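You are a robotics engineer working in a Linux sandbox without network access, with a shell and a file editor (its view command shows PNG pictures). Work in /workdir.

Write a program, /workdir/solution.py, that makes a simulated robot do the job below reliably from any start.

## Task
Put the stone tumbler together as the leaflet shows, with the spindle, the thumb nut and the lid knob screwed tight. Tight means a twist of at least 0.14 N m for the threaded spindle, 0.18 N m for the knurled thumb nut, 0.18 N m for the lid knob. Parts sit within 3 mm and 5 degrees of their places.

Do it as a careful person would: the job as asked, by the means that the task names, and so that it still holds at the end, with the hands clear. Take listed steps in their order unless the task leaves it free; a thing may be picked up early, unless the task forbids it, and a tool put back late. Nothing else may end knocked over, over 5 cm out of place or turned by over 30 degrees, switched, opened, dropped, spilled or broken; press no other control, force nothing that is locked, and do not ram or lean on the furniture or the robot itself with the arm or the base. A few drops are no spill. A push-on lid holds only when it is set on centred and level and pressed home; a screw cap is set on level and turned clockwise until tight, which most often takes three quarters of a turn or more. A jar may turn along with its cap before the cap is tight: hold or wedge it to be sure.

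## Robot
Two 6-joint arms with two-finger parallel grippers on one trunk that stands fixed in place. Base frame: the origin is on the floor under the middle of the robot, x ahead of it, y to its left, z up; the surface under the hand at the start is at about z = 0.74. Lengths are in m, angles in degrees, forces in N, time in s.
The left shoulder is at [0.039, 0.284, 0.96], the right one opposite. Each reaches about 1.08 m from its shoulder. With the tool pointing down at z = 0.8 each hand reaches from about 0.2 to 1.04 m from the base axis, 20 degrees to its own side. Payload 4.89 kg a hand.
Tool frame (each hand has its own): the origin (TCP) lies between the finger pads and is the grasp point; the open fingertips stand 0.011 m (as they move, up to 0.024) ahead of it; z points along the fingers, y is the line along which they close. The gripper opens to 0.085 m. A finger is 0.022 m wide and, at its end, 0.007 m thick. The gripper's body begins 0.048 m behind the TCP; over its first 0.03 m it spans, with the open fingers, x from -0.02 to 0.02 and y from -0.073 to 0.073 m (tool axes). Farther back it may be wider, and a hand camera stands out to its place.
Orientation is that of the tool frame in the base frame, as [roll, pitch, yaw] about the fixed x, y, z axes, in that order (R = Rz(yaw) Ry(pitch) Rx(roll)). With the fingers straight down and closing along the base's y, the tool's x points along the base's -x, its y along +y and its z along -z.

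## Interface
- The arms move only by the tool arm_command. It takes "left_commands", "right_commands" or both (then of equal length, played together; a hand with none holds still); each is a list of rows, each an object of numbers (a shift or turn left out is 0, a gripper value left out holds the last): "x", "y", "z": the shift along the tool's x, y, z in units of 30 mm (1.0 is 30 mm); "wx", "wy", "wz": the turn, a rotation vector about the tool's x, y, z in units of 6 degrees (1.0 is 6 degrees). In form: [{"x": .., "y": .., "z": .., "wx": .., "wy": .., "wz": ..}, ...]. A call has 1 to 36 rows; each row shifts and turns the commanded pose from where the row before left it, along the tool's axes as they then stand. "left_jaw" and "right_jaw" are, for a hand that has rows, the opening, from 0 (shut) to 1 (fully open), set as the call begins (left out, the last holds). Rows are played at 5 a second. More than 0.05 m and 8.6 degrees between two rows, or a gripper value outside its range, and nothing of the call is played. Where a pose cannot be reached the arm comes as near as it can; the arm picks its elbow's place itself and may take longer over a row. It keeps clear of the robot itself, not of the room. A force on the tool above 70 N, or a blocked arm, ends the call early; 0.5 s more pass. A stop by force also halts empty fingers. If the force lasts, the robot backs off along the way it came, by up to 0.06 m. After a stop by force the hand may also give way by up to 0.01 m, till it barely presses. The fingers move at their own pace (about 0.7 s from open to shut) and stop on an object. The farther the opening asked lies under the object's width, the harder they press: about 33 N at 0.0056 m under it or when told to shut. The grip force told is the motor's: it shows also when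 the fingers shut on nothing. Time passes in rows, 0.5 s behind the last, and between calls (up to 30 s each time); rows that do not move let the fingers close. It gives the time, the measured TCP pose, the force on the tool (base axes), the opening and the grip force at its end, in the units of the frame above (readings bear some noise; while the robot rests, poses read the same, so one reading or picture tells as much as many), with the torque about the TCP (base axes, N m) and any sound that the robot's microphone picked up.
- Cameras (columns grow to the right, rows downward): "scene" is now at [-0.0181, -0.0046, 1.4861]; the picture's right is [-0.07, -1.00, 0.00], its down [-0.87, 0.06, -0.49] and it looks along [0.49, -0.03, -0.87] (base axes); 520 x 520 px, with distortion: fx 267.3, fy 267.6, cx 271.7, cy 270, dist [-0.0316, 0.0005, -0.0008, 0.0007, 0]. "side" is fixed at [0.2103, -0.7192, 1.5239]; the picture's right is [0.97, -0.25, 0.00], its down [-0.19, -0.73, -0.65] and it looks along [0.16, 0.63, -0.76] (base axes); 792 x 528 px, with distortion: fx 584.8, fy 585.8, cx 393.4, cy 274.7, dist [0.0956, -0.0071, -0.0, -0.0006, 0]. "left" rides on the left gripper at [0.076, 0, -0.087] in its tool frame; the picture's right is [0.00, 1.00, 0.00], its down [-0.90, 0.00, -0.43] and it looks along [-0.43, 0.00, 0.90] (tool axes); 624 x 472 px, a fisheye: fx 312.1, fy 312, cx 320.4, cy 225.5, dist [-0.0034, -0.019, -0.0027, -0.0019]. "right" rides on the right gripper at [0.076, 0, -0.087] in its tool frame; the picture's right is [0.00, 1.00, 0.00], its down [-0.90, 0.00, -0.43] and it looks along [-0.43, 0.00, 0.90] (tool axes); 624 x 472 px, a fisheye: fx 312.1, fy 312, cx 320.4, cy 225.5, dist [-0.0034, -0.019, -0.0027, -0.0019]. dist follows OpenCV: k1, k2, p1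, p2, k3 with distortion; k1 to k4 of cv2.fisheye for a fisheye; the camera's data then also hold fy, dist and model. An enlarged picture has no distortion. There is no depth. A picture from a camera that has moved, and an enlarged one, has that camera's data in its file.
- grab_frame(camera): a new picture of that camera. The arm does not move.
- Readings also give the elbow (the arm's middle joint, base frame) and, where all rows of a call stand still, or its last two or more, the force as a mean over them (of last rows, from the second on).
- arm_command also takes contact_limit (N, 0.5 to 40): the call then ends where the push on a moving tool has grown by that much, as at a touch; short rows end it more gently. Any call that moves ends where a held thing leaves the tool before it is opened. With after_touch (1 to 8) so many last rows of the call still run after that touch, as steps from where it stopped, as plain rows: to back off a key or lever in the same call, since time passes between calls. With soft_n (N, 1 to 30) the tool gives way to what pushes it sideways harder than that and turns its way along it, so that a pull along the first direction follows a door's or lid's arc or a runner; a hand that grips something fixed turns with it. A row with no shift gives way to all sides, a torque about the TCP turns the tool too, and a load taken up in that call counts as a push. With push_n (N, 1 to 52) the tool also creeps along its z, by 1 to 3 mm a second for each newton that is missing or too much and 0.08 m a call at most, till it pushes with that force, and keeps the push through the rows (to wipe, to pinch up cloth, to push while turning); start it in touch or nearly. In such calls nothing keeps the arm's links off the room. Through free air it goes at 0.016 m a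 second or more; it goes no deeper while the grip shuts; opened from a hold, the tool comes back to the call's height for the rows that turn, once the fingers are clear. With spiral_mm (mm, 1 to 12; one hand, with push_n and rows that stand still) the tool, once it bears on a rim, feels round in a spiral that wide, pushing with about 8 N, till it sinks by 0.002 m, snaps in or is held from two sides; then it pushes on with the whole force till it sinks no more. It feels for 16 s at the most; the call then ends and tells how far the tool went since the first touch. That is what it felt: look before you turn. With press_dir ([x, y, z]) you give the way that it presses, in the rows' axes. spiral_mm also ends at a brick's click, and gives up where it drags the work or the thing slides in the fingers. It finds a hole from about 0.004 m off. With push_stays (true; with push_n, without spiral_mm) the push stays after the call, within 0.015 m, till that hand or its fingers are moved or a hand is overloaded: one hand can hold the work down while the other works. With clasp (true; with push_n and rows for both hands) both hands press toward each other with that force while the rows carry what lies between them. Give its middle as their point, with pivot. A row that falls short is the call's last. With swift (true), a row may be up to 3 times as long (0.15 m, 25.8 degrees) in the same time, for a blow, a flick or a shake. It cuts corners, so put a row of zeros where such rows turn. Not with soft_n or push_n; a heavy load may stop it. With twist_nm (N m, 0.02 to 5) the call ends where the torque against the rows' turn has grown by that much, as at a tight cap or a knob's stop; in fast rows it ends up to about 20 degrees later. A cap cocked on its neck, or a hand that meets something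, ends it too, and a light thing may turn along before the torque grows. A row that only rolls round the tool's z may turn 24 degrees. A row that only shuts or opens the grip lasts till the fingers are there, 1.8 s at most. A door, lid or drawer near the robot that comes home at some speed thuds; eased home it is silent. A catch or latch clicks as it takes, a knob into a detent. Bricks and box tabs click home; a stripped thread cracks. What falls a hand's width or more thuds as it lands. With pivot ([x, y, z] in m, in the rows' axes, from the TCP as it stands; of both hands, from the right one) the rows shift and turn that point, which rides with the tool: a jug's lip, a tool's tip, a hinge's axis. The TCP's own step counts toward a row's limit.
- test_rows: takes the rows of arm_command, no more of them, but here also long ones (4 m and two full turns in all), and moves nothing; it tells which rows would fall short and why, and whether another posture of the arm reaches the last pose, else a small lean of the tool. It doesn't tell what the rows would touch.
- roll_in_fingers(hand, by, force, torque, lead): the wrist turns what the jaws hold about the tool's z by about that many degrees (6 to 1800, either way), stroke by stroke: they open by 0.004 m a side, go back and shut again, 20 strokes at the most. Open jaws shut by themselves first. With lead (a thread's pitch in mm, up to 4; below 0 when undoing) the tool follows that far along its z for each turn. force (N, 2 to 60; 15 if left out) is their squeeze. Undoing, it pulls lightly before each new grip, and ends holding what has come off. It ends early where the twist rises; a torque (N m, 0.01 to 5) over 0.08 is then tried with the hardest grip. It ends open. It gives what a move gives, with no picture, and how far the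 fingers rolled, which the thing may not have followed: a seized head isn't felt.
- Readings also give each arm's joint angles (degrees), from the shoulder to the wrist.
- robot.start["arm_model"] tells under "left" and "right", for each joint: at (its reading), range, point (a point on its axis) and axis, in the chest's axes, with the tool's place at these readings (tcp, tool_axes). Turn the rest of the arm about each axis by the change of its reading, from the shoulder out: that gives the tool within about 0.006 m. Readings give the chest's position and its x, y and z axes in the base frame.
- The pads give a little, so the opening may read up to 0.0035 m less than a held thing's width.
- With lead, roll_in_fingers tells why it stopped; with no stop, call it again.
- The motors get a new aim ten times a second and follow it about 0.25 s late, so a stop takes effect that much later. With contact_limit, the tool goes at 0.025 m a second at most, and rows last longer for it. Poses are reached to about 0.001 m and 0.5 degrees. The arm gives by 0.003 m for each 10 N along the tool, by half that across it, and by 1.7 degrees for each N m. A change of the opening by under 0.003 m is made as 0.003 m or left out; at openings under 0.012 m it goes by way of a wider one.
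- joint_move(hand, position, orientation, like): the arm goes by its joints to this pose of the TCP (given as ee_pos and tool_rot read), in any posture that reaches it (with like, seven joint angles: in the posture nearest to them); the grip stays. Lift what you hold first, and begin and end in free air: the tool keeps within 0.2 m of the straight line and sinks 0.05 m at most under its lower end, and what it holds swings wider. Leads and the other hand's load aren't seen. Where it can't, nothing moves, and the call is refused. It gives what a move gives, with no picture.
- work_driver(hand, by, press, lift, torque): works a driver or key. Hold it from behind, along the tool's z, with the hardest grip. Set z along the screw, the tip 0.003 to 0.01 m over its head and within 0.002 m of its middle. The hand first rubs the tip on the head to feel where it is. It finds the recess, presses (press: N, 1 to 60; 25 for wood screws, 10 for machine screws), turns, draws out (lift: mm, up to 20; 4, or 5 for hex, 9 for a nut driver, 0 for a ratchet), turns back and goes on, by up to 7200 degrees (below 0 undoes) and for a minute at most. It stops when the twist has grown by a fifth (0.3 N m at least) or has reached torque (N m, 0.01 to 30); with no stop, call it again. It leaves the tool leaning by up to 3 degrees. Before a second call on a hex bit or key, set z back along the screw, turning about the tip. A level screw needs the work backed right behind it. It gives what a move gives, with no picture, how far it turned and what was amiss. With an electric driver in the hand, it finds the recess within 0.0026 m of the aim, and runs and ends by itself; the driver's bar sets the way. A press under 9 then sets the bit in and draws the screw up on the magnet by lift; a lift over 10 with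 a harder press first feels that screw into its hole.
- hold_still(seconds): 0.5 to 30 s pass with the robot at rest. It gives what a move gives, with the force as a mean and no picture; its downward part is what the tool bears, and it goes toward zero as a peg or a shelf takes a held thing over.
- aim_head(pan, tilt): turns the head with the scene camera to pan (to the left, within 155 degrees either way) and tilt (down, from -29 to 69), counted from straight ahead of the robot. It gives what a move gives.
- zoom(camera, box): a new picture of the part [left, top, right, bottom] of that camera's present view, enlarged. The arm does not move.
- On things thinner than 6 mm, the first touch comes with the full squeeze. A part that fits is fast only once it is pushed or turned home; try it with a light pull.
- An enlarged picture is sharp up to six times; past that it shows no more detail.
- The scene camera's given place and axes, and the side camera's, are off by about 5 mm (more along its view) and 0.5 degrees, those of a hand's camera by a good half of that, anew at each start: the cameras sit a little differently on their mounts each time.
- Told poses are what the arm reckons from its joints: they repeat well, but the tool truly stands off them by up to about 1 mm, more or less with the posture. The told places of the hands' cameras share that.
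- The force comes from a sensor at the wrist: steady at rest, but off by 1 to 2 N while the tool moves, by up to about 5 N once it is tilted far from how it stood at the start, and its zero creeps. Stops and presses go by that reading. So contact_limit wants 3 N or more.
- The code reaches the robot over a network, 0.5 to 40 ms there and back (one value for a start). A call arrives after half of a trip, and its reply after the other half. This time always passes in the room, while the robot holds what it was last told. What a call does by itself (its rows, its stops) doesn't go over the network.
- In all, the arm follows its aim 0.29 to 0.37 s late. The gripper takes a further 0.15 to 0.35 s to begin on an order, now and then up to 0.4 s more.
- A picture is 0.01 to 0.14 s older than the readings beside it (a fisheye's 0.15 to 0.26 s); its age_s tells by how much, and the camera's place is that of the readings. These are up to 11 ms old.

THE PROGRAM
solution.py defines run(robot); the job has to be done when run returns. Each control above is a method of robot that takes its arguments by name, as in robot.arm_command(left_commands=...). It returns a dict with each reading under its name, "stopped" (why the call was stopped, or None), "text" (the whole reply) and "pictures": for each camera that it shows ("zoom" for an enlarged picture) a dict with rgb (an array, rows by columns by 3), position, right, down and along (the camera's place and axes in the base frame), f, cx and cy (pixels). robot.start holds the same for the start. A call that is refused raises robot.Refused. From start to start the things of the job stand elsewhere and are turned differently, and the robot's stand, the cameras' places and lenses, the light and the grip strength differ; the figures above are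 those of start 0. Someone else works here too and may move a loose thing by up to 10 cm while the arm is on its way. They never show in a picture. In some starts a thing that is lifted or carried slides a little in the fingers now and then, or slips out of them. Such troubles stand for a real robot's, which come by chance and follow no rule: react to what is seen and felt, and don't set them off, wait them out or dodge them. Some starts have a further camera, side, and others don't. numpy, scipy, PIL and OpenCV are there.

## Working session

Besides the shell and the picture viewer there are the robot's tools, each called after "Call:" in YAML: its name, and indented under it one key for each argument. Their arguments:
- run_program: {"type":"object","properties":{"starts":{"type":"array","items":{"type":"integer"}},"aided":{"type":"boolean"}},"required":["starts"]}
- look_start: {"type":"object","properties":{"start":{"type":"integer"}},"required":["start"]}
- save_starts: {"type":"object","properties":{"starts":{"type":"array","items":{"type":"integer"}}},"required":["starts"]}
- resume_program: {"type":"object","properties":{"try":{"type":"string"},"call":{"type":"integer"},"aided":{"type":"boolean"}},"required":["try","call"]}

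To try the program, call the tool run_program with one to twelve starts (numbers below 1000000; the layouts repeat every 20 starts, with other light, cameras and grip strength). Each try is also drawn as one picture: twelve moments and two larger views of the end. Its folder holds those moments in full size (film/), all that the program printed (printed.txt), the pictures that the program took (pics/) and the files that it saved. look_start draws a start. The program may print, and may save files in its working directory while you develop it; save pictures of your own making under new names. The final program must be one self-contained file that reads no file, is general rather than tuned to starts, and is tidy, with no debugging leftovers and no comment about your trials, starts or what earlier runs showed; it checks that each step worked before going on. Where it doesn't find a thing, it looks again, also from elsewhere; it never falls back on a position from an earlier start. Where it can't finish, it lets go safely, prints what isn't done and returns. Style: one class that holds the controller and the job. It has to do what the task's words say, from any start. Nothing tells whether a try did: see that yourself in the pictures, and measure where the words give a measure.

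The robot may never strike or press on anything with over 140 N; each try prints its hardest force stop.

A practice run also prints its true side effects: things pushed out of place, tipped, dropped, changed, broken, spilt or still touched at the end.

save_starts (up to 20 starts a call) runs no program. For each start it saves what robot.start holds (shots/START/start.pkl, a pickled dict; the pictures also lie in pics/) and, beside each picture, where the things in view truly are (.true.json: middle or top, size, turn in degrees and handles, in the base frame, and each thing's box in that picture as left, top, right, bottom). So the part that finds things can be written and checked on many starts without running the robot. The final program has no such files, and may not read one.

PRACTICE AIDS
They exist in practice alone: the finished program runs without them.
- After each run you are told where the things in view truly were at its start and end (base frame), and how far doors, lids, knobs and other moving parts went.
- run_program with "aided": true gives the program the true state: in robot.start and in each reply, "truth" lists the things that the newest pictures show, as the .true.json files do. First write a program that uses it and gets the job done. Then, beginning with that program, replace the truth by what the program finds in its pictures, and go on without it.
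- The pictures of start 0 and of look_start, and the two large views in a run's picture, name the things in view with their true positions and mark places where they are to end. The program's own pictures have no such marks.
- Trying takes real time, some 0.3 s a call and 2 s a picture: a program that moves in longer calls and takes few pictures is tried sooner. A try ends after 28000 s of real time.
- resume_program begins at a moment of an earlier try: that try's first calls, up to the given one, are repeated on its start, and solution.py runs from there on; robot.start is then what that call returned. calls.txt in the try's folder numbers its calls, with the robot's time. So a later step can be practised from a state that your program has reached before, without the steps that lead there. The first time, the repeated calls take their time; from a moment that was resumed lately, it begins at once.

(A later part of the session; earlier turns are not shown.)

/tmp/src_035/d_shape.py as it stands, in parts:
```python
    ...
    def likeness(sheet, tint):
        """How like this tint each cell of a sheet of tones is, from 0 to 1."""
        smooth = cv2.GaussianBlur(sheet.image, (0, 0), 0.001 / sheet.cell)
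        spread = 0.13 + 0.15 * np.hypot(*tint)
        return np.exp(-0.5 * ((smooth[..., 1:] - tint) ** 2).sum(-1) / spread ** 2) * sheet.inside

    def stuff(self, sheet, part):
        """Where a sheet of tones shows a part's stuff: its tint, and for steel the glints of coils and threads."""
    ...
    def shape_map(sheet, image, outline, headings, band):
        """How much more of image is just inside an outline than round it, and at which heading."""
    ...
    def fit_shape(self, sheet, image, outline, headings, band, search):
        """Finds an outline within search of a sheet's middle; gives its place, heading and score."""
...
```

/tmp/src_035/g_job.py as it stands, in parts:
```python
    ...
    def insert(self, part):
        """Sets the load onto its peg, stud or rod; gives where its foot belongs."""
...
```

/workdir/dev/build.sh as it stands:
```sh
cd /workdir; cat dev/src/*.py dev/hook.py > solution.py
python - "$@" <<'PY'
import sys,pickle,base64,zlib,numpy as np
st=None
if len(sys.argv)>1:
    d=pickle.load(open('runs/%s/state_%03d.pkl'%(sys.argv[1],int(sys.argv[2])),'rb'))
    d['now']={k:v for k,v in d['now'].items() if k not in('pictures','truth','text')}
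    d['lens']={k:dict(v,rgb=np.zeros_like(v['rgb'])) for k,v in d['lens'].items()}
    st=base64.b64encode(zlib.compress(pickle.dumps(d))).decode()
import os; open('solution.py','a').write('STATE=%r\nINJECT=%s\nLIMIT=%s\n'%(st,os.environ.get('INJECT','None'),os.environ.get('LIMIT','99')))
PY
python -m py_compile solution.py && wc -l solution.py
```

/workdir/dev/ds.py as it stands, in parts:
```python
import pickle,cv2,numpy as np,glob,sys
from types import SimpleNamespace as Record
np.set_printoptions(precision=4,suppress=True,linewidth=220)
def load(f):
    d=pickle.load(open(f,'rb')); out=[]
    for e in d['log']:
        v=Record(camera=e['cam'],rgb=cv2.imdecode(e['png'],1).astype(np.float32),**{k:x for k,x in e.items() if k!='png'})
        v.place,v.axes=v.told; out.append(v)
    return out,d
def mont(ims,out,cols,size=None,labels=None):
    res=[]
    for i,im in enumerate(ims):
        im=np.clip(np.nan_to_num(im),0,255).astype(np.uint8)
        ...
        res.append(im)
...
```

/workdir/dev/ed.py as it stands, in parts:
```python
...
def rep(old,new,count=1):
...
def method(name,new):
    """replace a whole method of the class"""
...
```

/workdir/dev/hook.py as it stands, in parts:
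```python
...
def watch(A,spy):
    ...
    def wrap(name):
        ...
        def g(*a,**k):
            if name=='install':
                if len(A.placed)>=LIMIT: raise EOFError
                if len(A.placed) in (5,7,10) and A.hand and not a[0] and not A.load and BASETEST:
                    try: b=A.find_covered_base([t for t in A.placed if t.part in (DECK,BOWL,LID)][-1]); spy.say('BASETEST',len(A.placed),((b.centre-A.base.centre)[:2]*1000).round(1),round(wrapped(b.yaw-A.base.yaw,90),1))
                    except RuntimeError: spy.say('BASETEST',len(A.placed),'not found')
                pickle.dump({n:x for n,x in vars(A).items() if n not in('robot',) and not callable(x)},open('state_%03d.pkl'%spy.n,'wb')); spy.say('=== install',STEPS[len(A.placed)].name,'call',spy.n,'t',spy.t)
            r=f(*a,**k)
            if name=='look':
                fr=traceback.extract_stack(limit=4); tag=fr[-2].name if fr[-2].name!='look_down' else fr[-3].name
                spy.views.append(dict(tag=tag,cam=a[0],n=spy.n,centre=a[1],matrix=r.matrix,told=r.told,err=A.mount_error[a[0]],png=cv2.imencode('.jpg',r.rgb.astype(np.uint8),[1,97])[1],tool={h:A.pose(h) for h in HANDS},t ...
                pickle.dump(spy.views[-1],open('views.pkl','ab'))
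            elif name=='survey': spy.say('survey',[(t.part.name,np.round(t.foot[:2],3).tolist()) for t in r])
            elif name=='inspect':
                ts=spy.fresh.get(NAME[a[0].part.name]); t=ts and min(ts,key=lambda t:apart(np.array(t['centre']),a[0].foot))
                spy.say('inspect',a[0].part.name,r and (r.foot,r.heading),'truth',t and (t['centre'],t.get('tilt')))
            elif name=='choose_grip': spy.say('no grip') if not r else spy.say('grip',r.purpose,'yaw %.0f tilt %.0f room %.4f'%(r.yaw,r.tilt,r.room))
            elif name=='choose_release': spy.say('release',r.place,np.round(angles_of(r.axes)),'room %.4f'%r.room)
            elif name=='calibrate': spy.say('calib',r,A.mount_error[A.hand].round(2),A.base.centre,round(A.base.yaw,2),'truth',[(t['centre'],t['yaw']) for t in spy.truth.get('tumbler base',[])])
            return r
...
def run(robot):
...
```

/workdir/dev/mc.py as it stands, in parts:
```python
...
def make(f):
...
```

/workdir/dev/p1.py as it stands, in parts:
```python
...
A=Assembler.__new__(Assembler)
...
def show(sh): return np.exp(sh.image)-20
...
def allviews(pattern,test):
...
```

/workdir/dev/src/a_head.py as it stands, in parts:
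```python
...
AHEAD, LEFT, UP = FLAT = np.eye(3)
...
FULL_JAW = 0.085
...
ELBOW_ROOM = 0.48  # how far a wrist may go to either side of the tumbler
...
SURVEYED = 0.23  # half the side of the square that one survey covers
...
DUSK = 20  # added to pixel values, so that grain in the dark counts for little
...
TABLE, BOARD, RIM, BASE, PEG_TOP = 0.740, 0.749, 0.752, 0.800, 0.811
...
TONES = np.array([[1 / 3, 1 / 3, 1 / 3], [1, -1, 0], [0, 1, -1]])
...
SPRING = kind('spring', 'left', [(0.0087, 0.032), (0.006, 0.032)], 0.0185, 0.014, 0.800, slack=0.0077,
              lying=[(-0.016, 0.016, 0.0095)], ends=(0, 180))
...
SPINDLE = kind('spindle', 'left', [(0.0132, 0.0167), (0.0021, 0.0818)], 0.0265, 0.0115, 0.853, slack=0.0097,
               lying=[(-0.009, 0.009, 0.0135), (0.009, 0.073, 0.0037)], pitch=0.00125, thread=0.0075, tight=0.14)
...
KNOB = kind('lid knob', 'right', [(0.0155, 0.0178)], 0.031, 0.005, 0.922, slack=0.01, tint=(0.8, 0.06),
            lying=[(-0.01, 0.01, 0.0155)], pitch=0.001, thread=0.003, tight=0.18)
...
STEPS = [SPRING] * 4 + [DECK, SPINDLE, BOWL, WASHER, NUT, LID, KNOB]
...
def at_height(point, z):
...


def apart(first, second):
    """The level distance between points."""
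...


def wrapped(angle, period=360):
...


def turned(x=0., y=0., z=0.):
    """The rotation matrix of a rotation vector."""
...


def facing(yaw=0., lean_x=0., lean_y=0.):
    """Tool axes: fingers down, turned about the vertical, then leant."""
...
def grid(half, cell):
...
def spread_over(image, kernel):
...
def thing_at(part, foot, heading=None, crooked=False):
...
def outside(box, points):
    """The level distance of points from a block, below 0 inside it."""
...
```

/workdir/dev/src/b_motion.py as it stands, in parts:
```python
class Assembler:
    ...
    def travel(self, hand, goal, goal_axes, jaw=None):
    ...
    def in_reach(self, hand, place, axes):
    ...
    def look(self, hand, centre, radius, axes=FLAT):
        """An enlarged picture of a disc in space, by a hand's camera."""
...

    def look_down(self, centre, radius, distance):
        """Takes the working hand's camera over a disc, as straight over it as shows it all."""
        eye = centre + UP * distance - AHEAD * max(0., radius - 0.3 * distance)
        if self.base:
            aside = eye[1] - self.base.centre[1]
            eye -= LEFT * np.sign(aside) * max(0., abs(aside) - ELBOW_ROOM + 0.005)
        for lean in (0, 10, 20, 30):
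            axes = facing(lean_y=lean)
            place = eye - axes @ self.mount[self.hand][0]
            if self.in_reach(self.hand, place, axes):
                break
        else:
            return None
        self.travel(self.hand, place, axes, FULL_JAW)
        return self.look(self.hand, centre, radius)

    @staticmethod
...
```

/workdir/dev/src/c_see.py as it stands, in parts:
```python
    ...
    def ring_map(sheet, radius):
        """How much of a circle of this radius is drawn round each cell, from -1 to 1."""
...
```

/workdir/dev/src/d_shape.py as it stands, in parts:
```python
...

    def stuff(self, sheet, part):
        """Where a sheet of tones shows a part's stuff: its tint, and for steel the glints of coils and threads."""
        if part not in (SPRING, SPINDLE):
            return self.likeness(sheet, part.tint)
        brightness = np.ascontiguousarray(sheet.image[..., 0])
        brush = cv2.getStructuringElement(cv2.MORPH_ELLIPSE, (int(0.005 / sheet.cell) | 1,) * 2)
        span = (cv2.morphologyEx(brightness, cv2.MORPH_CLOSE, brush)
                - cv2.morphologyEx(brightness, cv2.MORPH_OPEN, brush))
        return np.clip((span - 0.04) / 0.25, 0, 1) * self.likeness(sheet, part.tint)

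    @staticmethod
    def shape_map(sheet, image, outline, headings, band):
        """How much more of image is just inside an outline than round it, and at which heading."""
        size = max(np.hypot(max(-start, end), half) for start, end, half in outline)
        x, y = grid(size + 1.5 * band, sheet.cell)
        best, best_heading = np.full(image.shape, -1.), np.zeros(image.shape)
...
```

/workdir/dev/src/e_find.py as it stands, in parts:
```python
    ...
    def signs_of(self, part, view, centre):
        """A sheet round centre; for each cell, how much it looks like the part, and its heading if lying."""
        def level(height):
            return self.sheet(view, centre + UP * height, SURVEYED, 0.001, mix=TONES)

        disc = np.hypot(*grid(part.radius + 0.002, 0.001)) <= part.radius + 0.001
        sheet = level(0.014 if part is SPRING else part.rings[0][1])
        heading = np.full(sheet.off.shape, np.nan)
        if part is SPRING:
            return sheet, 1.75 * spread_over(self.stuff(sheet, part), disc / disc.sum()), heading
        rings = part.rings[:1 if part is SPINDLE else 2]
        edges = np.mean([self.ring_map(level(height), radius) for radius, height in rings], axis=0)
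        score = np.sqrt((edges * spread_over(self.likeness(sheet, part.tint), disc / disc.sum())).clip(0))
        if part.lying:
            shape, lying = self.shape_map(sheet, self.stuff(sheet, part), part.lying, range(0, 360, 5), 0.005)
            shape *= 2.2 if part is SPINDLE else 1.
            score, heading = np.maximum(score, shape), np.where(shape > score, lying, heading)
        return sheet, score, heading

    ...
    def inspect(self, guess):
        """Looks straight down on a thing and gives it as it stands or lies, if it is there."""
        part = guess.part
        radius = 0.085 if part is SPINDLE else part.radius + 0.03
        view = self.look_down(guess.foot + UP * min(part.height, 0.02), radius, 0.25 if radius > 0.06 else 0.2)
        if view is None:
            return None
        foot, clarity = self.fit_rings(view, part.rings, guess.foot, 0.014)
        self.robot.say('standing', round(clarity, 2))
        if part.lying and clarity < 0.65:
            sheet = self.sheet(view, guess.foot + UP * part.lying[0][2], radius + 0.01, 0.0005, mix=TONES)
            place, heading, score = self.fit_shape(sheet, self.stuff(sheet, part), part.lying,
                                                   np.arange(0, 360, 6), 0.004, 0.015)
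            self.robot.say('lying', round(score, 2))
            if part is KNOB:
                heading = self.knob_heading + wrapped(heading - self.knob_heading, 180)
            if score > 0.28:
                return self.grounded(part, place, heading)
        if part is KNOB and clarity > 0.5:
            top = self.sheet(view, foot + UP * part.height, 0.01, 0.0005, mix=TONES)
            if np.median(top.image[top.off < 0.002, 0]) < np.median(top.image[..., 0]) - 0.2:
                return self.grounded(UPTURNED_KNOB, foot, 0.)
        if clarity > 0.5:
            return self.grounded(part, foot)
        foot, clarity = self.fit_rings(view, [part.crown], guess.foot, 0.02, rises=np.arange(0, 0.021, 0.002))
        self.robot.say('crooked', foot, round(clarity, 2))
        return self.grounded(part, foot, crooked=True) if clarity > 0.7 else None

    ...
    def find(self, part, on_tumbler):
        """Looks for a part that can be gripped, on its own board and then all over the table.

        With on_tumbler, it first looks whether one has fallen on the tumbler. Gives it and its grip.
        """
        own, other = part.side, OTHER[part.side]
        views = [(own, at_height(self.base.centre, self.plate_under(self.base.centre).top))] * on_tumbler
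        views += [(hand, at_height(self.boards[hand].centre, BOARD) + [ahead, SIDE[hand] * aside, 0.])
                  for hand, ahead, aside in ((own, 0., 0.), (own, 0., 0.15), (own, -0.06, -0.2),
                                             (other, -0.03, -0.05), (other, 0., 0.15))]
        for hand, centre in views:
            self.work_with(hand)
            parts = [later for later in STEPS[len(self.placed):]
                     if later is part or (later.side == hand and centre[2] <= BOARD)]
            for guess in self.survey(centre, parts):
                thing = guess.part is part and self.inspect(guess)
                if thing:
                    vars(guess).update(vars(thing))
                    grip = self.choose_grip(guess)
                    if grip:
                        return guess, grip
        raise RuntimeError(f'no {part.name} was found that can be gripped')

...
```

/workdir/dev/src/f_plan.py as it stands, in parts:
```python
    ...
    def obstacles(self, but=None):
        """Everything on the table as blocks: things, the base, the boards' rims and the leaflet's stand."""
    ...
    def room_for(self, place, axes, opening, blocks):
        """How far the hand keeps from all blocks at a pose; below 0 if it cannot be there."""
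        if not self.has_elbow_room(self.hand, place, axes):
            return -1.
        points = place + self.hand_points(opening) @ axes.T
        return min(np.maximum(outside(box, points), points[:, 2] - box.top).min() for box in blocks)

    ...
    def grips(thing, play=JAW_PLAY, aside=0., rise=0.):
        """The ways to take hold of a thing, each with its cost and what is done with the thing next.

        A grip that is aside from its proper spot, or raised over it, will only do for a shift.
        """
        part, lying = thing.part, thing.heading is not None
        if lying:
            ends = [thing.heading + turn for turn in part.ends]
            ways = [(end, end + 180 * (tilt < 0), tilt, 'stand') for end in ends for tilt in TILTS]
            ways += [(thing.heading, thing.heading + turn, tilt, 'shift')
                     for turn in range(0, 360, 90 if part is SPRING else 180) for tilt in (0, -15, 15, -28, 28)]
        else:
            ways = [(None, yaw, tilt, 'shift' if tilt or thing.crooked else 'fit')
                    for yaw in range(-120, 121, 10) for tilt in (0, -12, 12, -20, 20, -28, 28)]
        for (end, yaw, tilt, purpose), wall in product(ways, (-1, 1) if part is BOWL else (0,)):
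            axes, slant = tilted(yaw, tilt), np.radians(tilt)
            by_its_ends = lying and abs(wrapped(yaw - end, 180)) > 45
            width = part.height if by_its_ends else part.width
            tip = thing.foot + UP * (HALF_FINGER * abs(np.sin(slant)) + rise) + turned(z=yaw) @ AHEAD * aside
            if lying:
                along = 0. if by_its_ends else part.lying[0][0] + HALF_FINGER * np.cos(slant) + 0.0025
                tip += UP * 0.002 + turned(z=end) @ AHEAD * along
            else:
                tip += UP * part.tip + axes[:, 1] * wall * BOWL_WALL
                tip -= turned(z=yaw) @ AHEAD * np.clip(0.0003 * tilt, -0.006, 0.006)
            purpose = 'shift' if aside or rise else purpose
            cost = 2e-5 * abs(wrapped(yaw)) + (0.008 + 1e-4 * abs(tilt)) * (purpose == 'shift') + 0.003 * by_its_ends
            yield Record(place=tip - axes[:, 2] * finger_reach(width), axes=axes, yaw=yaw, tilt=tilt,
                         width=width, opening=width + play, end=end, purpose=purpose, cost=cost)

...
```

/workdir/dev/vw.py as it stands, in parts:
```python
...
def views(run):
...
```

View /workdir/my/w.png

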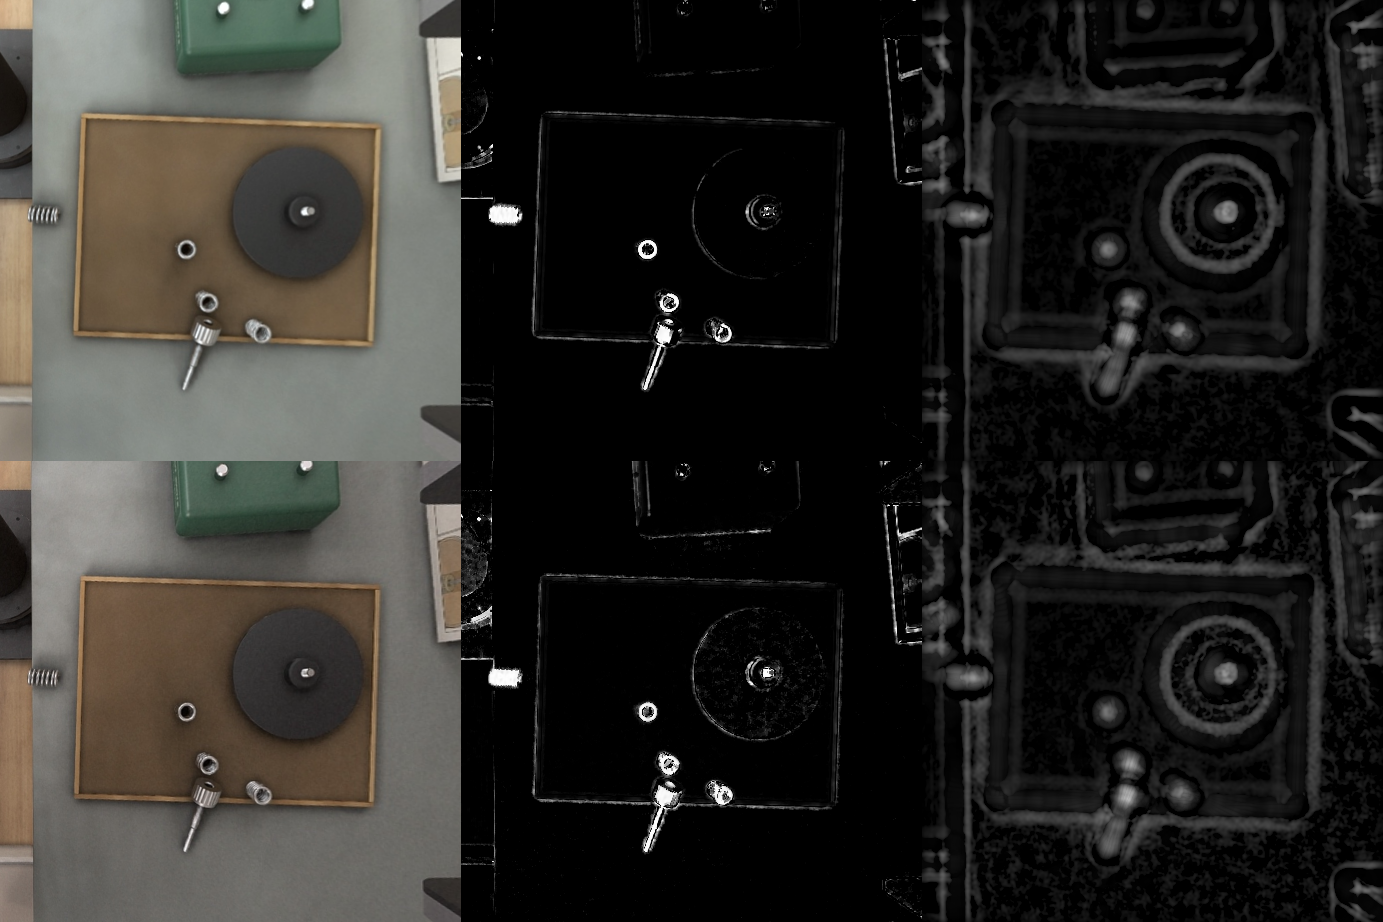

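```bash
cd /workdir && cat > /tmp/t.py <<'EOF'
exec(open('dev/p1.py').read())
from multiprocessing import Pool
def job(run):
    out=[]; gain={}; seen=set()
    for v in allviews(run,lambda v:v.cam=='left' and (v.tag=='calibrate' or v.tag=='survey' and v.done<=5 and v.centre[2]<=BOARD)):
        if v.tag=='calibrate':
            grey=np.exp(A.sheet(v,v.centre,0.012,0.002).image.mean(axis=(0,1)))-DUSK; gain[v.cam]=grey.max()/grey; continue
        ts=v.truth.get('threaded spindle')
        if not ts or v.cam not in gain: continue
        t=ts[0]; key=(t.get('tilt',0)>45,v.done>=4,tuple(np.round(t['centre'][:2],2)) if v.done==5 else 0)
        if key in seen or apart(np.array(t['centre']),v.centre)>0.2: continue
        seen.add(key); v.rgb=np.float32(np.minimum(v.rgb*gain[v.cam],255)); part=SPINDLE
        sheet=A.sheet(v,v.centre+UP*0.0167,SURVEYED,0.001,mix=TONES)
        disc=np.hypot(*grid(part.radius+0.002,0.001))<=part.radius+0.001
        ring=np.sqrt((A.ring_map(sheet,part.radius)*spread_over(A.likeness(sheet,part.tint),disc/disc.sum())).clip(0))
        shape,_=A.shape_map(sheet,A.stuff(sheet,part),part.lying,range(0,360,5),0.005); shape*=2.2
        c=np.array(t['centre']); lying=key[0]
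        near=apart(sheet.points,c)<(0.04 if lying else 0.015); off=sheet.points-v.centre
        far=(apart(sheet.points,c)>(0.06 if lying else 0.09))&(off[...,0]>-0.215)&(off[...,0]<0.175)&(np.abs(off[...,1])<0.16)
        for d in v.truth.get('tumbler deck',[]): far&=apart(sheet.points,np.array(d['centre']))>0.028
        for d in v.truth.get('tumbler base',[]): far&=apart(sheet.points,np.array(d['centre']))>0.13
        out.append((run,v.n,lying,v.done>=4,ring[near].max(),shape[near].max(),ring[far].max(),shape[far].max()))
    return out
rs=[os.path.basename(os.path.dirname(f)) for f in glob.glob('runs/02[0-9]*/views.pkl')+glob.glob('runs/030*/views.pkl')]
cv2.setNumThreads(1)
with Pool(2) as p: R=sum(p.map(job,rs),[])
pickle.dump(R,open('/tmp/sp.pkl','wb'))
np.set_printoptions(precision=2)
for key in sorted({r[2:4] for r in R}):
    S=np.array([r[4:] for r in R if r[2:4]==key]); print('lying,springs gone',key,len(S)); print(np.percentile(S,[0,5,50,95,100],axis=0).T)
EOF
time OMP_NUM_THREADS=1 OPENBLAS_NUM_THREADS=1 python /tmp/t.py
```

```text
lying,springs gone (False, True) 67
[[0.8  0.81 0.9  0.94 0.95]
 [0.07 0.1  0.23 0.37 0.53]
 [0.42 0.44 0.58 0.63 0.65]
 [0.11 0.19 0.32 0.47 0.51]]
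lying,springs gone (True, False) 75
[[0.63 0.69 0.73 0.77 0.78]
 [0.45 0.62 0.99 1.21 1.32]
 [0.58 0.62 0.68 0.75 0.78]
 [0.33 0.39 0.51 0.8  0.83]]
lying,springs gone (True, True) 180
[[0.61 0.66 0.73 0.78 0.82]
 [0.46 0.6  0.98 1.19 1.32]
 [0.4  0.44 0.58 0.63 0.64]
 [0.12 0.18 0.33 0.47 0.53]]
real	3m54.706s
user	6m56.786s
sys	0m1.787s
```

```bash
cd /workdir && cat > /tmp/t.py <<'EOF'
exec(open('dev/p1.py').read())
R=pickle.load(open('/tmp/sp.pkl','rb'))
low=sorted([r for r in R if r[2] and not r[3]],key=lambda r:r[5]-r[6])[:6]
ims=[]
for r in low:
    print(r[:2],np.round(r[4:],2))
    v=next(allviews(r[0],lambda v:v.n==r[1] and v.tag=='survey')); c=np.array(v.truth['threaded spindle'][0]['centre'])
    sheet=A.sheet(v,at_height(c,0.7657),0.08,0.001,mix=TONES)
    ims+=[np.vstack([show(A.sheet(v,at_height(c,0.7657),0.08,0.001)),np.dstack([A.stuff(sheet,SPINDLE)*255]*3)])]
mont(ims,'my/w.png',6,200)
EOF
python /tmp/t.py
```

```text
('029_start83', 32) [0.75 0.47 0.71 0.63]
('022_start26', 32) [0.78 0.45 0.68 0.52]
('023_start17', 32) [0.75 0.53 0.69 0.37]
('022_start17', 32) [0.74 0.55 0.7  0.37]
('023_start51', 32) [0.72 0.65 0.68 0.44]
('025_start66', 32) [0.77 0.65 0.64 0.48]
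```

View /workdir/my/w.png

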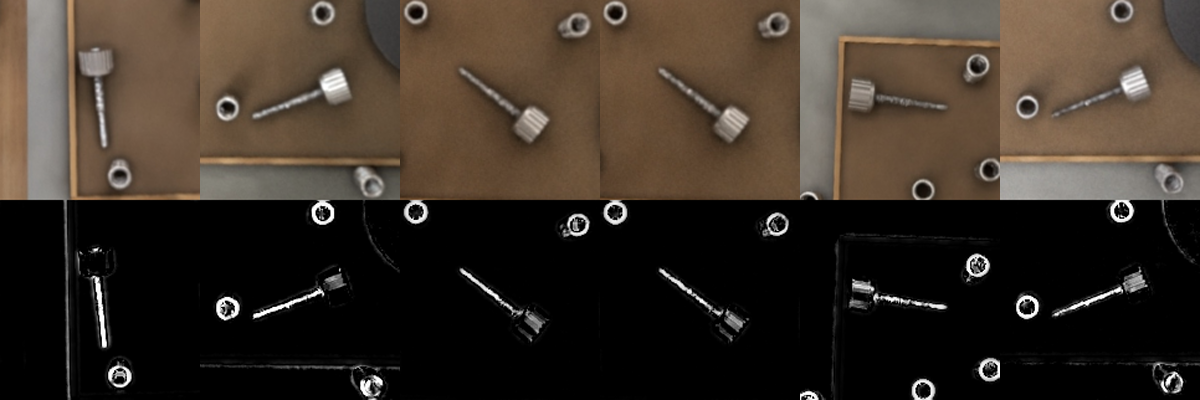

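```bash
cd /workdir && cat > /tmp/t.py <<'EOF'
exec(open('dev/p1.py').read())
from multiprocessing import Pool
def job(run):
    out=[]; gain={}; seen=set()
    for v in allviews(run,lambda v:v.cam=='left' and (v.tag=='calibrate' or v.tag=='survey' and v.done<=5 and v.centre[2]<=BOARD)):
        if v.tag=='calibrate':
            grey=np.exp(A.sheet(v,v.centre,0.012,0.002).image.mean(axis=(0,1)))-DUSK; gain[v.cam]=grey.max()/grey; continue
        ts=v.truth.get('threaded spindle')
        if not ts or v.cam not in gain: continue
        t=ts[0]; key=(t.get('tilt',0)>45,v.done>=4)
        if key in seen or apart(np.array(t['centre']),v.centre)>0.2 or key==(True,True) and t['centre'][2]>0.756: continue
        seen.add(key); part=SPINDLE
        if not run.startswith('039'): v.rgb=np.float32(np.minimum(v.rgb*gain[v.cam],255))
        sheet=A.sheet(v,v.centre+UP*0.0167,SURVEYED,0.001,mix=TONES)
        disc=np.hypot(*grid(part.radius+0.002,0.001))<=part.radius+0.001
        like=np.float32(A.likeness(sheet,part.tint))
        ring=np.sqrt((A.ring_map(sheet,part.radius)*spread_over(like,disc/disc.sum())).clip(0))
        st=A.stuff(sheet,part); th=cv2.morphologyEx(like,cv2.MORPH_TOPHAT,np.ones((25,25),np.uint8))
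        br=np.ascontiguousarray(sheet.image[...,0]); tb=np.clip(cv2.morphologyEx(cv2.GaussianBlur(br,(0,0),1),cv2.MORPH_TOPHAT,np.ones((25,25),np.uint8))/0.4,0,1)*like
        c=np.array(t['centre']); lying=key[0]
        near=apart(sheet.points,c)<(0.04 if lying else 0.015); off=sheet.points-v.centre
        far=(apart(sheet.points,c)>(0.045 if lying else 0.09))&(off[...,0]>-0.215)&(off[...,0]<0.175)&(np.abs(off[...,1])<0.16)
        for d in v.truth.get('tumbler deck',[]): far&=apart(sheet.points,np.array(d['centre']))>0.028
        for d in v.truth.get('tumbler base',[]): far&=apart(sheet.points,np.array(d['centre']))>0.13
        row=[ring[near].max(),ring[far].max()]
        for im in (st,np.maximum(st,th),np.maximum(st,tb)):
            shape=2.2*A.shape_map(sheet,im,part.lying,range(0,360,5),0.005)[0]; row+=[shape[near].max(),shape[far].max()]
        out.append((run,v.n,lying,v.done>=4,*row))
    return out
rs=[os.path.basename(os.path.dirname(f)) for f in glob.glob('runs/02[0-9]*/views.pkl')+glob.glob('runs/03[09]*/views.pkl')]
cv2.setNumThreads(1)
with Pool(2) as p: R=sum(p.map(job,rs),[])
pickle.dump(R,open('/tmp/sp.pkl','wb'))
np.set_printoptions(precision=2)
for key in sorted({r[2:4] for r in R}):
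    S=np.array([r[4:] for r in R if r[2:4]==key]); print('lying,springs gone',key,len(S)); print(np.percentile(S,[0,5,50,95,100],axis=0))
    for i in (2,4,6):
        print('  margin',[np.sort(np.maximum(S[:,0],k*S[:,i])-np.maximum(S[:,1],k*S[:,i+1]))[:3].round(2).tolist() for k in(1,1.15,1.3)])
EOF
time OMP_NUM_THREADS=1 OPENBLAS_NUM_THREADS=1 python /tmp/t.py
```

```text
lying,springs gone (False, True) 74
[[0.8  0.42 0.07 0.11 0.24 0.12 0.35 0.36]
 [0.82 0.44 0.11 0.18 0.29 0.18 0.35 0.42]
 [0.9  0.58 0.23 0.32 0.36 0.31 0.46 0.54]
 [0.94 0.63 0.39 0.48 0.64 0.56 0.91 0.78]
 [0.95 0.65 0.53 0.51 0.77 0.72 0.97 0.86]]
  margin [[0.22, 0.22, 0.22], [0.22, 0.22, 0.22], [0.22, 0.22, 0.22]]
  margin [[0.21, 0.22, 0.22], [0.11, 0.12, 0.15], [-0.0, 0.02, 0.05]]
  margin [[0.06, 0.06, 0.12], [-0.07, -0.07, 0.0], [-0.2, -0.19, -0.12]]
lying,springs gone (True, False) 85
[[0.63 0.58 0.45 0.33 0.79 0.38 1.15 0.51]
 [0.69 0.62 0.57 0.4  0.93 0.43 1.2  0.53]
 [0.73 0.68 0.99 0.51 1.24 0.59 1.4  0.66]
 [0.77 0.75 1.21 0.78 1.36 0.87 1.55 0.89]
 [0.79 0.78 1.32 0.83 1.41 0.89 1.62 0.99]]
  margin [[-0.02, 0.03, 0.04], [0.02, 0.04, 0.05], [-0.08, 0.04, 0.06]]
  margin [[-0.03, -0.0, -0.0], [-0.04, -0.01, -0.0], [-0.04, -0.01, -0.01]]
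  margin [[0.21, 0.26, 0.26], [0.24, 0.29, 0.3], [0.27, 0.33, 0.33]]
lying,springs gone (True, True) 14
[[0.61 0.41 0.48 0.19 0.64 0.17 0.97 0.47]
 [0.61 0.42 0.65 0.2  0.72 0.2  0.98 0.47]
 [0.65 0.57 0.9  0.37 0.9  0.36 1.2  0.59]
 [0.77 0.61 1.02 0.45 1.04 0.61 1.27 0.74]
 [0.78 0.62 1.05 0.45 1.05 0.66 1.29 0.77]]
  margin [[0.02, 0.16, 0.18], [0.02, 0.27, 0.29], [0.02, 0.38, 0.41]]
  margin [[0.02, 0.19, 0.24], [0.12, 0.28, 0.3], [0.22, 0.32, 0.42]]
  margin [[0.2, 0.39, 0.44], [0.23, 0.45, 0.51], [0.26, 0.51, 0.57]]
real	5m50.420s
user	10m33.530s
sys	0m2.254s
```

```bash
cd /workdir && python - <<'EOF'
import sys; sys.path.insert(0,'dev')
from ed import *
method('stuff','''
    def stuff(self, sheet, part):
        """Where a sheet of tones shows a part's stuff: its tint, and for steel its glints and the spindle's shine."""
        if part not in (SPRING, SPINDLE):
            return self.likeness(sheet, part.tint)
        brightness = np.ascontiguousarray(sheet.image[..., 0])
        brush = cv2.getStructuringElement(cv2.MORPH_ELLIPSE, (int(0.005 / sheet.cell) | 1,) * 2)
        glints = (cv2.morphologyEx(brightness, cv2.MORPH_CLOSE, brush)
                  - cv2.morphologyEx(brightness, cv2.MORPH_OPEN, brush) - 0.04) / 0.25
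        if part is SPINDLE:
            smooth = cv2.GaussianBlur(brightness, (0, 0), 1.0)
            brush = np.ones((int(0.025 / sheet.cell) | 1,) * 2, np.uint8)
            glints = np.maximum(glints, cv2.morphologyEx(smooth, cv2.MORPH_TOPHAT, brush) / 0.4)
        return np.clip(glints, 0, 1) * self.likeness(sheet, part.tint)
''')
rep("shape *= 2.2 if","shape *= 1.9 if")
EOF
cat > /tmp/t.py <<'EOF'
exec(open('dev/p1.py').read())
from multiprocessing import Pool
def old(sheet,part):
    b=np.ascontiguousarray(sheet.image[...,0]); br=cv2.getStructuringElement(cv2.MORPH_ELLIPSE,(int(0.005/sheet.cell)|1,)*2)
    return np.clip((cv2.morphologyEx(b,cv2.MORPH_CLOSE,br)-cv2.morphologyEx(b,cv2.MORPH_OPEN,br)-0.04)/0.25,0,1)*A.likeness(sheet,part.tint)
def job(run):
    out=[]; gain={}; part=SPINDLE
    for v in allviews(run,lambda v:v.tag=='calibrate' or v.tag=='inspect' and v.done==5):
        if v.tag=='calibrate':
            grey=np.exp(A.sheet(v,v.centre,0.012,0.002).image.mean(axis=(0,1)))-DUSK; gain[v.cam]=grey.max()/grey; continue
        ts=v.truth.get('threaded spindle')
        if not ts: continue
        t=ts[0]; c=np.array(t['centre']); d=apart(c,v.centre)
        if v.cam in gain and not run.startswith('039'): v.rgb=np.float32(np.minimum(v.rgb*gain[v.cam],255))
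        foot=v.centre-UP*0.02; sheet=A.sheet(v,foot+UP*part.lying[0][2],0.095,0.0005,mix=TONES); row=[]
        for st in (old(sheet,part),A.stuff(sheet,part)):
            p,h,sc=A.fit_shape(sheet,st,part.lying,np.arange(0,360,6),0.004,0.015)
            e=turned(z=h).T@(c-p); row+=[sc,e[0]*1000,e[1]*1000,h]
        out.append((run,v.n,'absent' if d>0.048 else 'lying' if t.get('tilt',0)>45 else 'standing',*row))
    return out
rs=[os.path.basename(os.path.dirname(f)) for f in glob.glob('runs/02[0-9]*/views.pkl')+glob.glob('runs/03*/views.pkl')]
cv2.setNumThreads(1)
with Pool(2) as p: R=sum(p.map(job,rs),[])
np.set_printoptions(precision=2)
for key in sorted({r[2] for r in R}):
    S=np.array([r[3:] for r in R if r[2]==key]); S[:,3]=wrapped(S[:,7]-S[:,3]); print(key,len(S)); print(np.percentile(S[:,:7],[0,5,50,95,100],axis=0))
for r in R:
    if r[2]=='absent' and r[7]>0.3 or r[2]=='lying' and r[7]<0.45: print(r[:3],np.round(r[3:],2))
EOF
time OMP_NUM_THREADS=1 OPENBLAS_NUM_THREADS=1 python /tmp/t.py
```

```text
absent 69
[[   0.01 -832.56 -567.89 -141.6     0.05 -666.88 -650.49]
 [   0.02 -825.87 -472.45 -141.6     0.07 -660.02 -550.42]
 [   0.07  -52.88 -111.42   -4.8     0.13 -251.9   -90.64]
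 [   0.15  664.27  627.1   135.6     0.18  397.47  794.18]
 [   0.16  665.74  631.06  174.      0.18  444.37  832.45]]
lying 149
[[ 0.4  25.89 -1.96 -2.4   0.46 26.26 -1.84]
 [ 0.49 28.18 -0.97 -1.2   0.57 27.85 -0.77]
 [ 0.59 30.86 -0.01  0.    0.63 30.43 -0.01]
 [ 0.64 32.07  1.13  1.2   0.68 31.42  1.11]
 [ 0.69 32.89  1.64  3.6   0.69 32.98  2.29]]
standing 93
[[   0.06   -0.8    -2.   -166.8     0.14    2.95   -2.27]
 [   0.06   -0.42   -1.88 -152.16    0.14    3.35   -2.09]
 [   0.11    7.3     0.3     0.      0.16    4.68   -0.4 ]
 [   0.14   14.69    1.72  144.96    0.28    8.53    1.12]
 [   0.17   15.67    9.11  166.8     0.28    9.09    1.62]]
real	9m24.723s
user	14m13.382s
sys	0m56.430s
```

```bash
cd /workdir && python - <<'EOF'
import sys; sys.path.insert(0,'dev')
from ed import *
rep("if score > 0.28:","if score > 0.35:")
rep('''                                             (other, -0.03, -0.05), (other, 0., 0.15))]
''','''                                             (other, -0.03, -0.05), (other, 0., 0.15))]
        views += [(own, at_height(self.base.centre, BOARD) + AHEAD * 0.2)]
''')
rep("on its own board and then all over the table.","on its own board, all over the table and behind the tumbler.")
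EOF
ls runs/039_start91 | grep state_5; sh dev/build.sh 039_start91 532
```

```text
state_504.pkl
state_515.pkl
state_532.pkl
state_548.pkl
state_571.pkl
state_588.pkl
1232 solution.py
```

```bash
cd /workdir && sed -n 528,536p runs/039_start91/calls.txt; grep -n "^#53[0-4] " runs/039_start91/log.txt | cut -c1-140
```

```text
528 1055.6 s test_rows
529 1059.4 s arm_command
530 1062.6 s arm_command
531 1064.2 s arm_command
532 1065.9 s arm_command
533 1065.9 s test_rows
534 1068.7 s arm_command
535 1068.7 s zoom
536 1069.7 s test_rows
524:#530 t1063 r n13 [ 0.5051 -0.1996  0.7771] [-0.  0. -0.] F [-0.6, 0.0, -0.8] Mz -0.01 w 0.0473 {'contact_limit': 5}  
525:#531 t1064 r n2 [ 0.5051 -0.1995  0.7772] [-0.  0. -0.] F [-0.8, 0.2, -0.8] Mz -0.01 w 0.0312   
526:#532 t1066 r n16 [ 0.505  -0.1995  0.9471] [-0.  0. -0.] F [-0.5, -0.3, -1.0] Mz -0.03 w 0.0  stopped in row 7 (right hand): the held th
529:#534 t1069 r n11 [ 0.3961 -0.2683  1.1128] [-0. -0. -0.] F [-0.5, -0.1, -1.2] Mz -0.03 w 0.0853   
```

Call:
resume_program:
  try: "039_start91"
  call: 532
  aided: true

```text
start 91: the program ran to its end; ended at 1378 s after 438 calls; force stops 0; side effects: none; picture: runs/040_start91/film.png
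truly, at the start (base frame, m): tumbler base middle [0.385, -0.038, 0.775], turned 6.0 degrees; coil spring middle [0.404, 0.207, 0.765], turned 29.0 degrees; coil spring middle [0.351, 0.223, 0.765], turned -164.0 degrees; coil spring middle [0.26, 0.232, 0.756], turned 35.0 degrees; coil spring middle [0.394, 0.125, 0.765], turned 45.0 degrees; tumbler deck middle [0.521, 0.284, 0.771], turned 95.0 degrees; tumbler bowl middle [0.348, -0.229, 0.783], turned 90.0 degrees; thick washer middle [0.308, -0.339, 0.753], turned -143.0 degrees; tumbler lid middle [0.499, -0.31, 0.757], turned 90.0 degrees; threaded spindle middle [0.333, 0.15, 0.758], turned -61.0 degrees; knurled thumb nut middle [0.381, -0.411, 0.746], turned 46.0 degrees; lid knob middle [0.524, -0.188, 0.759], turned 90.0 degrees; deck board middle [0.434, 0.215, 0.746], turned -88.0 degrees; tumbler leaflet middle [0.713, -0.008, 0.873], turned -88.0 degrees; bowl board middle [0.423, -0.27, 0.746], turned -90.0 degrees
truly, at the end (base frame, m): tumbler base middle [0.385, -0.038, 0.775], turned 6.0 degrees; coil spring middle [0.419, 0.004, 0.816], turned 28.0 degrees; coil spring middle [0.427, -0.072, 0.816], turned -152.0 degrees; coil spring middle [0.351, -0.079, 0.816], turned 26.0 degrees; coil spring middle [0.344, -0.003, 0.816], turned 51.0 degrees; tumbler deck middle [0.385, -0.037, 0.844], turned 95.0 degrees; tumbler bowl middle [0.385, -0.037, 0.871], turned 87.0 degrees; thick washer middle [0.385, -0.037, 0.887], turned -159.0 degrees; tumbler lid middle [0.385, -0.038, 0.914], turned 90.0 degrees; threaded spindle middle [0.385, -0.037, 0.894], turned -171.0 degrees; knurled thumb nut middle [0.385, -0.037, 0.898], turned 119.0 degrees; lid knob middle [0.479, -0.072, 0.757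], turned -66.0 degrees; deck board middle [0.434, 0.215, 0.746], turned -88.0 degrees; bowl board middle [0.423, -0.27, 0.746], turned -90.0 degrees
Trouble: no lid knob was found that can be gripped.
Trouble: no lid knob was found that can be gripped.
Trouble: no lid knob was found that can be gripped.
Trouble: no lid knob was found that can be gripped.
Trouble: no lid knob was found that can be gripped.
Trouble: no lid knob was found that can be gripped.
Trouble: no lid knob was found that can be gripped.
Trouble: no lid knob was found that can be gripped.
Not done: lid knob.
placed 10 t 1377.5
```

```bash
cd /workdir && grep -v "^#" runs/040_start91/log.txt | head -14 | cut -c1-160; cat > /tmp/t.py <<'EOF'
exec(open('dev/p1.py').read())
vs=[v for v in allviews('040_start91',lambda v:v.n<30)][5:8]
mont([v.rgb for v in vs],'my/w.png',3,400,[(v.run,v.n,v.tag) for v in vs])
EOF
python /tmp/t.py
```

```text
=== install lid knob call 0 t 0
survey []
survey []
survey []
survey []
survey []
survey [('lid knob', [0.482, -0.072])]
standing 0.47
lying 0.62
inspect lid knob (array([ 0.4858, -0.0707,  0.74  ]), np.float64(19.200000000000003)) truth ([0.479, -0.072, 0.757], 127)
no grip
TROUBLE no lid knob was found that can be gripped
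=== install lid knob call 51 t 1099.0
shows lid knob [-3.0983 -0.6337 -8.4746] 0.37 0.01
```

View /workdir/my/w.png

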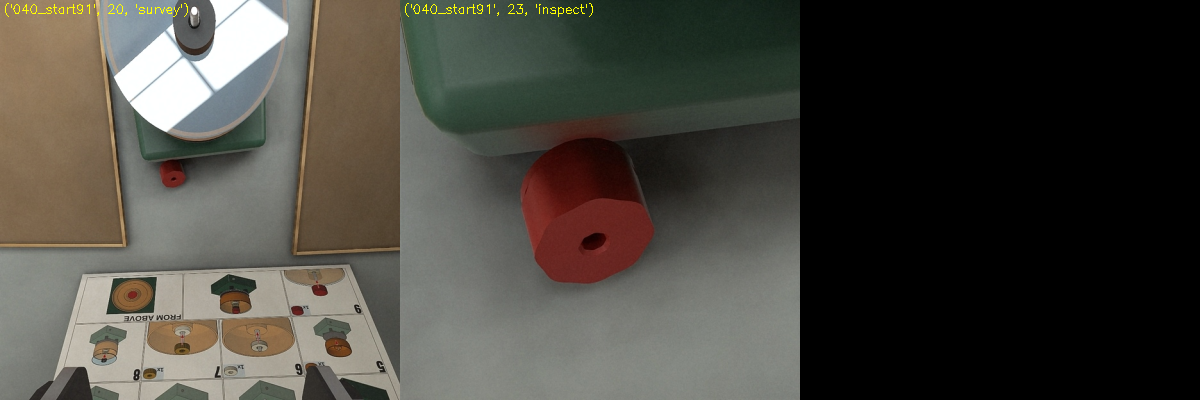

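```bash
cd /workdir && python - <<'EOF'
import sys; sys.path.insert(0,'dev')
from ed import *
method('look_down','''
    def look_down(self, centre, radius, distance):
        """Takes the working hand's camera over a disc, as straight over it as shows it all and keeps it clear."""
        eye = centre + UP * distance - AHEAD * max(0., radius - 0.3 * distance)
        if self.base:
            aside = eye[1] - self.base.centre[1]
            eye -= LEFT * np.sign(aside) * max(0., abs(aside) - ELBOW_ROOM + 0.005)
        blocks = self.obstacles() if self.boards else []
        for rise, lean in product((0., 0.05, 0.1), (0, 10, 20, 30)):
            axes = facing(lean_y=lean)
            place = eye + UP * rise - axes @ self.mount[self.hand][0]
            if self.room_for(place, axes, FULL_JAW, blocks) > 0.008 and self.in_reach(self.hand, place, axes):
                self.travel(self.hand, place, axes, FULL_JAW)
                return self.look(self.hand, centre, radius)
        return None
''')
rep("return min(np.maximum(outside(box, points), points[:, 2] - box.top).min() for box in blocks)","return min((np.maximum(outside(box, points), points[:, 2] - box.top).min() for box in blocks), default=1.)")
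rep("views += [(own, at_height(self.base.centre, BOARD) + AHEAD * 0.2)]","views += [(hand, at_height(self.base.centre, BOARD) + AHEAD * 0.2) for hand in (own, other)]")
rep("for turn in range(0, 360, 90 if part is SPRING else 180) for tilt in (0, -15, 15, -28, 28)]","for turn in range(0, 360, 90 if part is SPRING else 180) for tilt in (0, -15, 15, -28, 28, 36)]")
EOF
cat > /tmp/t.py <<'EOF'
exec(open('dev/mc.py').read().split("if __name__")[0])
B=make('runs/039_start91/state_532.pkl'); B.hand='right'
t=thing_at(KNOB,np.array([0.4858,-0.0707,0.74]),19.2); B.loose=[t]
blocks=[b for b in B.obstacles(but=t) if b.top>0.7425]
for g in B.grips(t): print(round(g.yaw),g.tilt,g.purpose,round(B.room_for(g.place,g.axes,g.opening,blocks),4))
# room of past looks
import json
from collections import Counter
for run in sorted(glob.glob('runs/039*')):
    fs=sorted(glob.glob(run+'/state_*.pkl')); ns=[int(f[-7:-4]) for f in fs]; f=open(run+'/views.pkl','rb')
    while True:
        try: e=pickle.load(f)
        except EOFError: break
        k=[i for i,n in enumerate(ns) if n<=e['n']]
        if not k or e['tag'] not in('inspect','check','seen_on_seat','survey'): continue
        B=make(fs[k[-1]]); B.hand=e['cam']; B.loose=[]
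        r=B.room_for(*e['tool'][e['cam']],FULL_JAW,B.obstacles())
        if r<0.015: print(run[5:],e['n'],e['tag'],STEPS[e['done']].name,round(r,4))
EOF
python /tmp/t.py
```

```text
199 -40 stand -0.0041
19 55 stand -0.05
19 0 shift -0.0273
19 -15 shift -0.0518
19 15 shift -0.0233
19 -28 shift -0.064
19 28 shift -0.0061
19 36 shift 0.008
199 0 shift -0.0221
199 -15 shift 0.0061
199 15 shift -0.0518
199 -28 shift 0.0043
199 28 shift -0.064
199 36 shift -0.0632
```

```bash
cd /workdir && sh dev/build.sh 039_start91 532
```

```text
1231 solution.py
```

Call:
resume_program:
  try: "039_start91"
  call: 532
  aided: true

```text
start 91: the program ran to its end; ended at 1372 s after 129 calls; force stops 0; side effects: none; picture: runs/041_start91/film.png
truly, at the start (base frame, m): tumbler base middle [0.385, -0.038, 0.775], turned 6.0 degrees; coil spring middle [0.404, 0.207, 0.765], turned 29.0 degrees; coil spring middle [0.351, 0.223, 0.765], turned -164.0 degrees; coil spring middle [0.26, 0.232, 0.756], turned 35.0 degrees; coil spring middle [0.394, 0.125, 0.765], turned 45.0 degrees; tumbler deck middle [0.521, 0.284, 0.771], turned 95.0 degrees; tumbler bowl middle [0.348, -0.229, 0.783], turned 90.0 degrees; thick washer middle [0.308, -0.339, 0.753], turned -143.0 degrees; tumbler lid middle [0.499, -0.31, 0.757], turned 90.0 degrees; threaded spindle middle [0.333, 0.15, 0.758], turned -61.0 degrees; knurled thumb nut middle [0.381, -0.411, 0.746], turned 46.0 degrees; lid knob middle [0.524, -0.188, 0.759], turned 90.0 degrees; deck board middle [0.434, 0.215, 0.746], turned -88.0 degrees; tumbler leaflet middle [0.713, -0.008, 0.873], turned -88.0 degrees; bowl board middle [0.423, -0.27, 0.746], turned -90.0 degrees
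truly, at the end (base frame, m): tumbler base middle [0.385, -0.038, 0.775], turned 6.0 degrees; coil spring middle [0.419, 0.004, 0.816], turned 28.0 degrees; coil spring middle [0.426, -0.072, 0.816], turned -152.0 degrees; coil spring middle [0.351, -0.079, 0.816], turned 27.0 degrees; coil spring middle [0.344, -0.003, 0.816], turned 52.0 degrees; tumbler deck middle [0.385, -0.038, 0.844], turned 95.0 degrees; tumbler bowl middle [0.385, -0.037, 0.871], turned 86.0 degrees; thick washer middle [0.384, -0.038, 0.887], turned -159.0 degrees; tumbler lid middle [0.385, -0.038, 0.914], turned 89.0 degrees; threaded spindle middle [0.385, -0.038, 0.894], turned -171.0 degrees; knurled thumb nut middle [0.385, -0.038, 0.898], turned 119.0 degrees; lid knob middle [0.385, -0.038, 0.932], turned 59.0 degrees; deck board middle [0.434, 0.215, 0.746], turned -88.0 degrees; bowl board middle [0.423, -0.27, 0.746], turned -90.0 degrees
The tumbler is put together.
placed 11 t 1372.3
```

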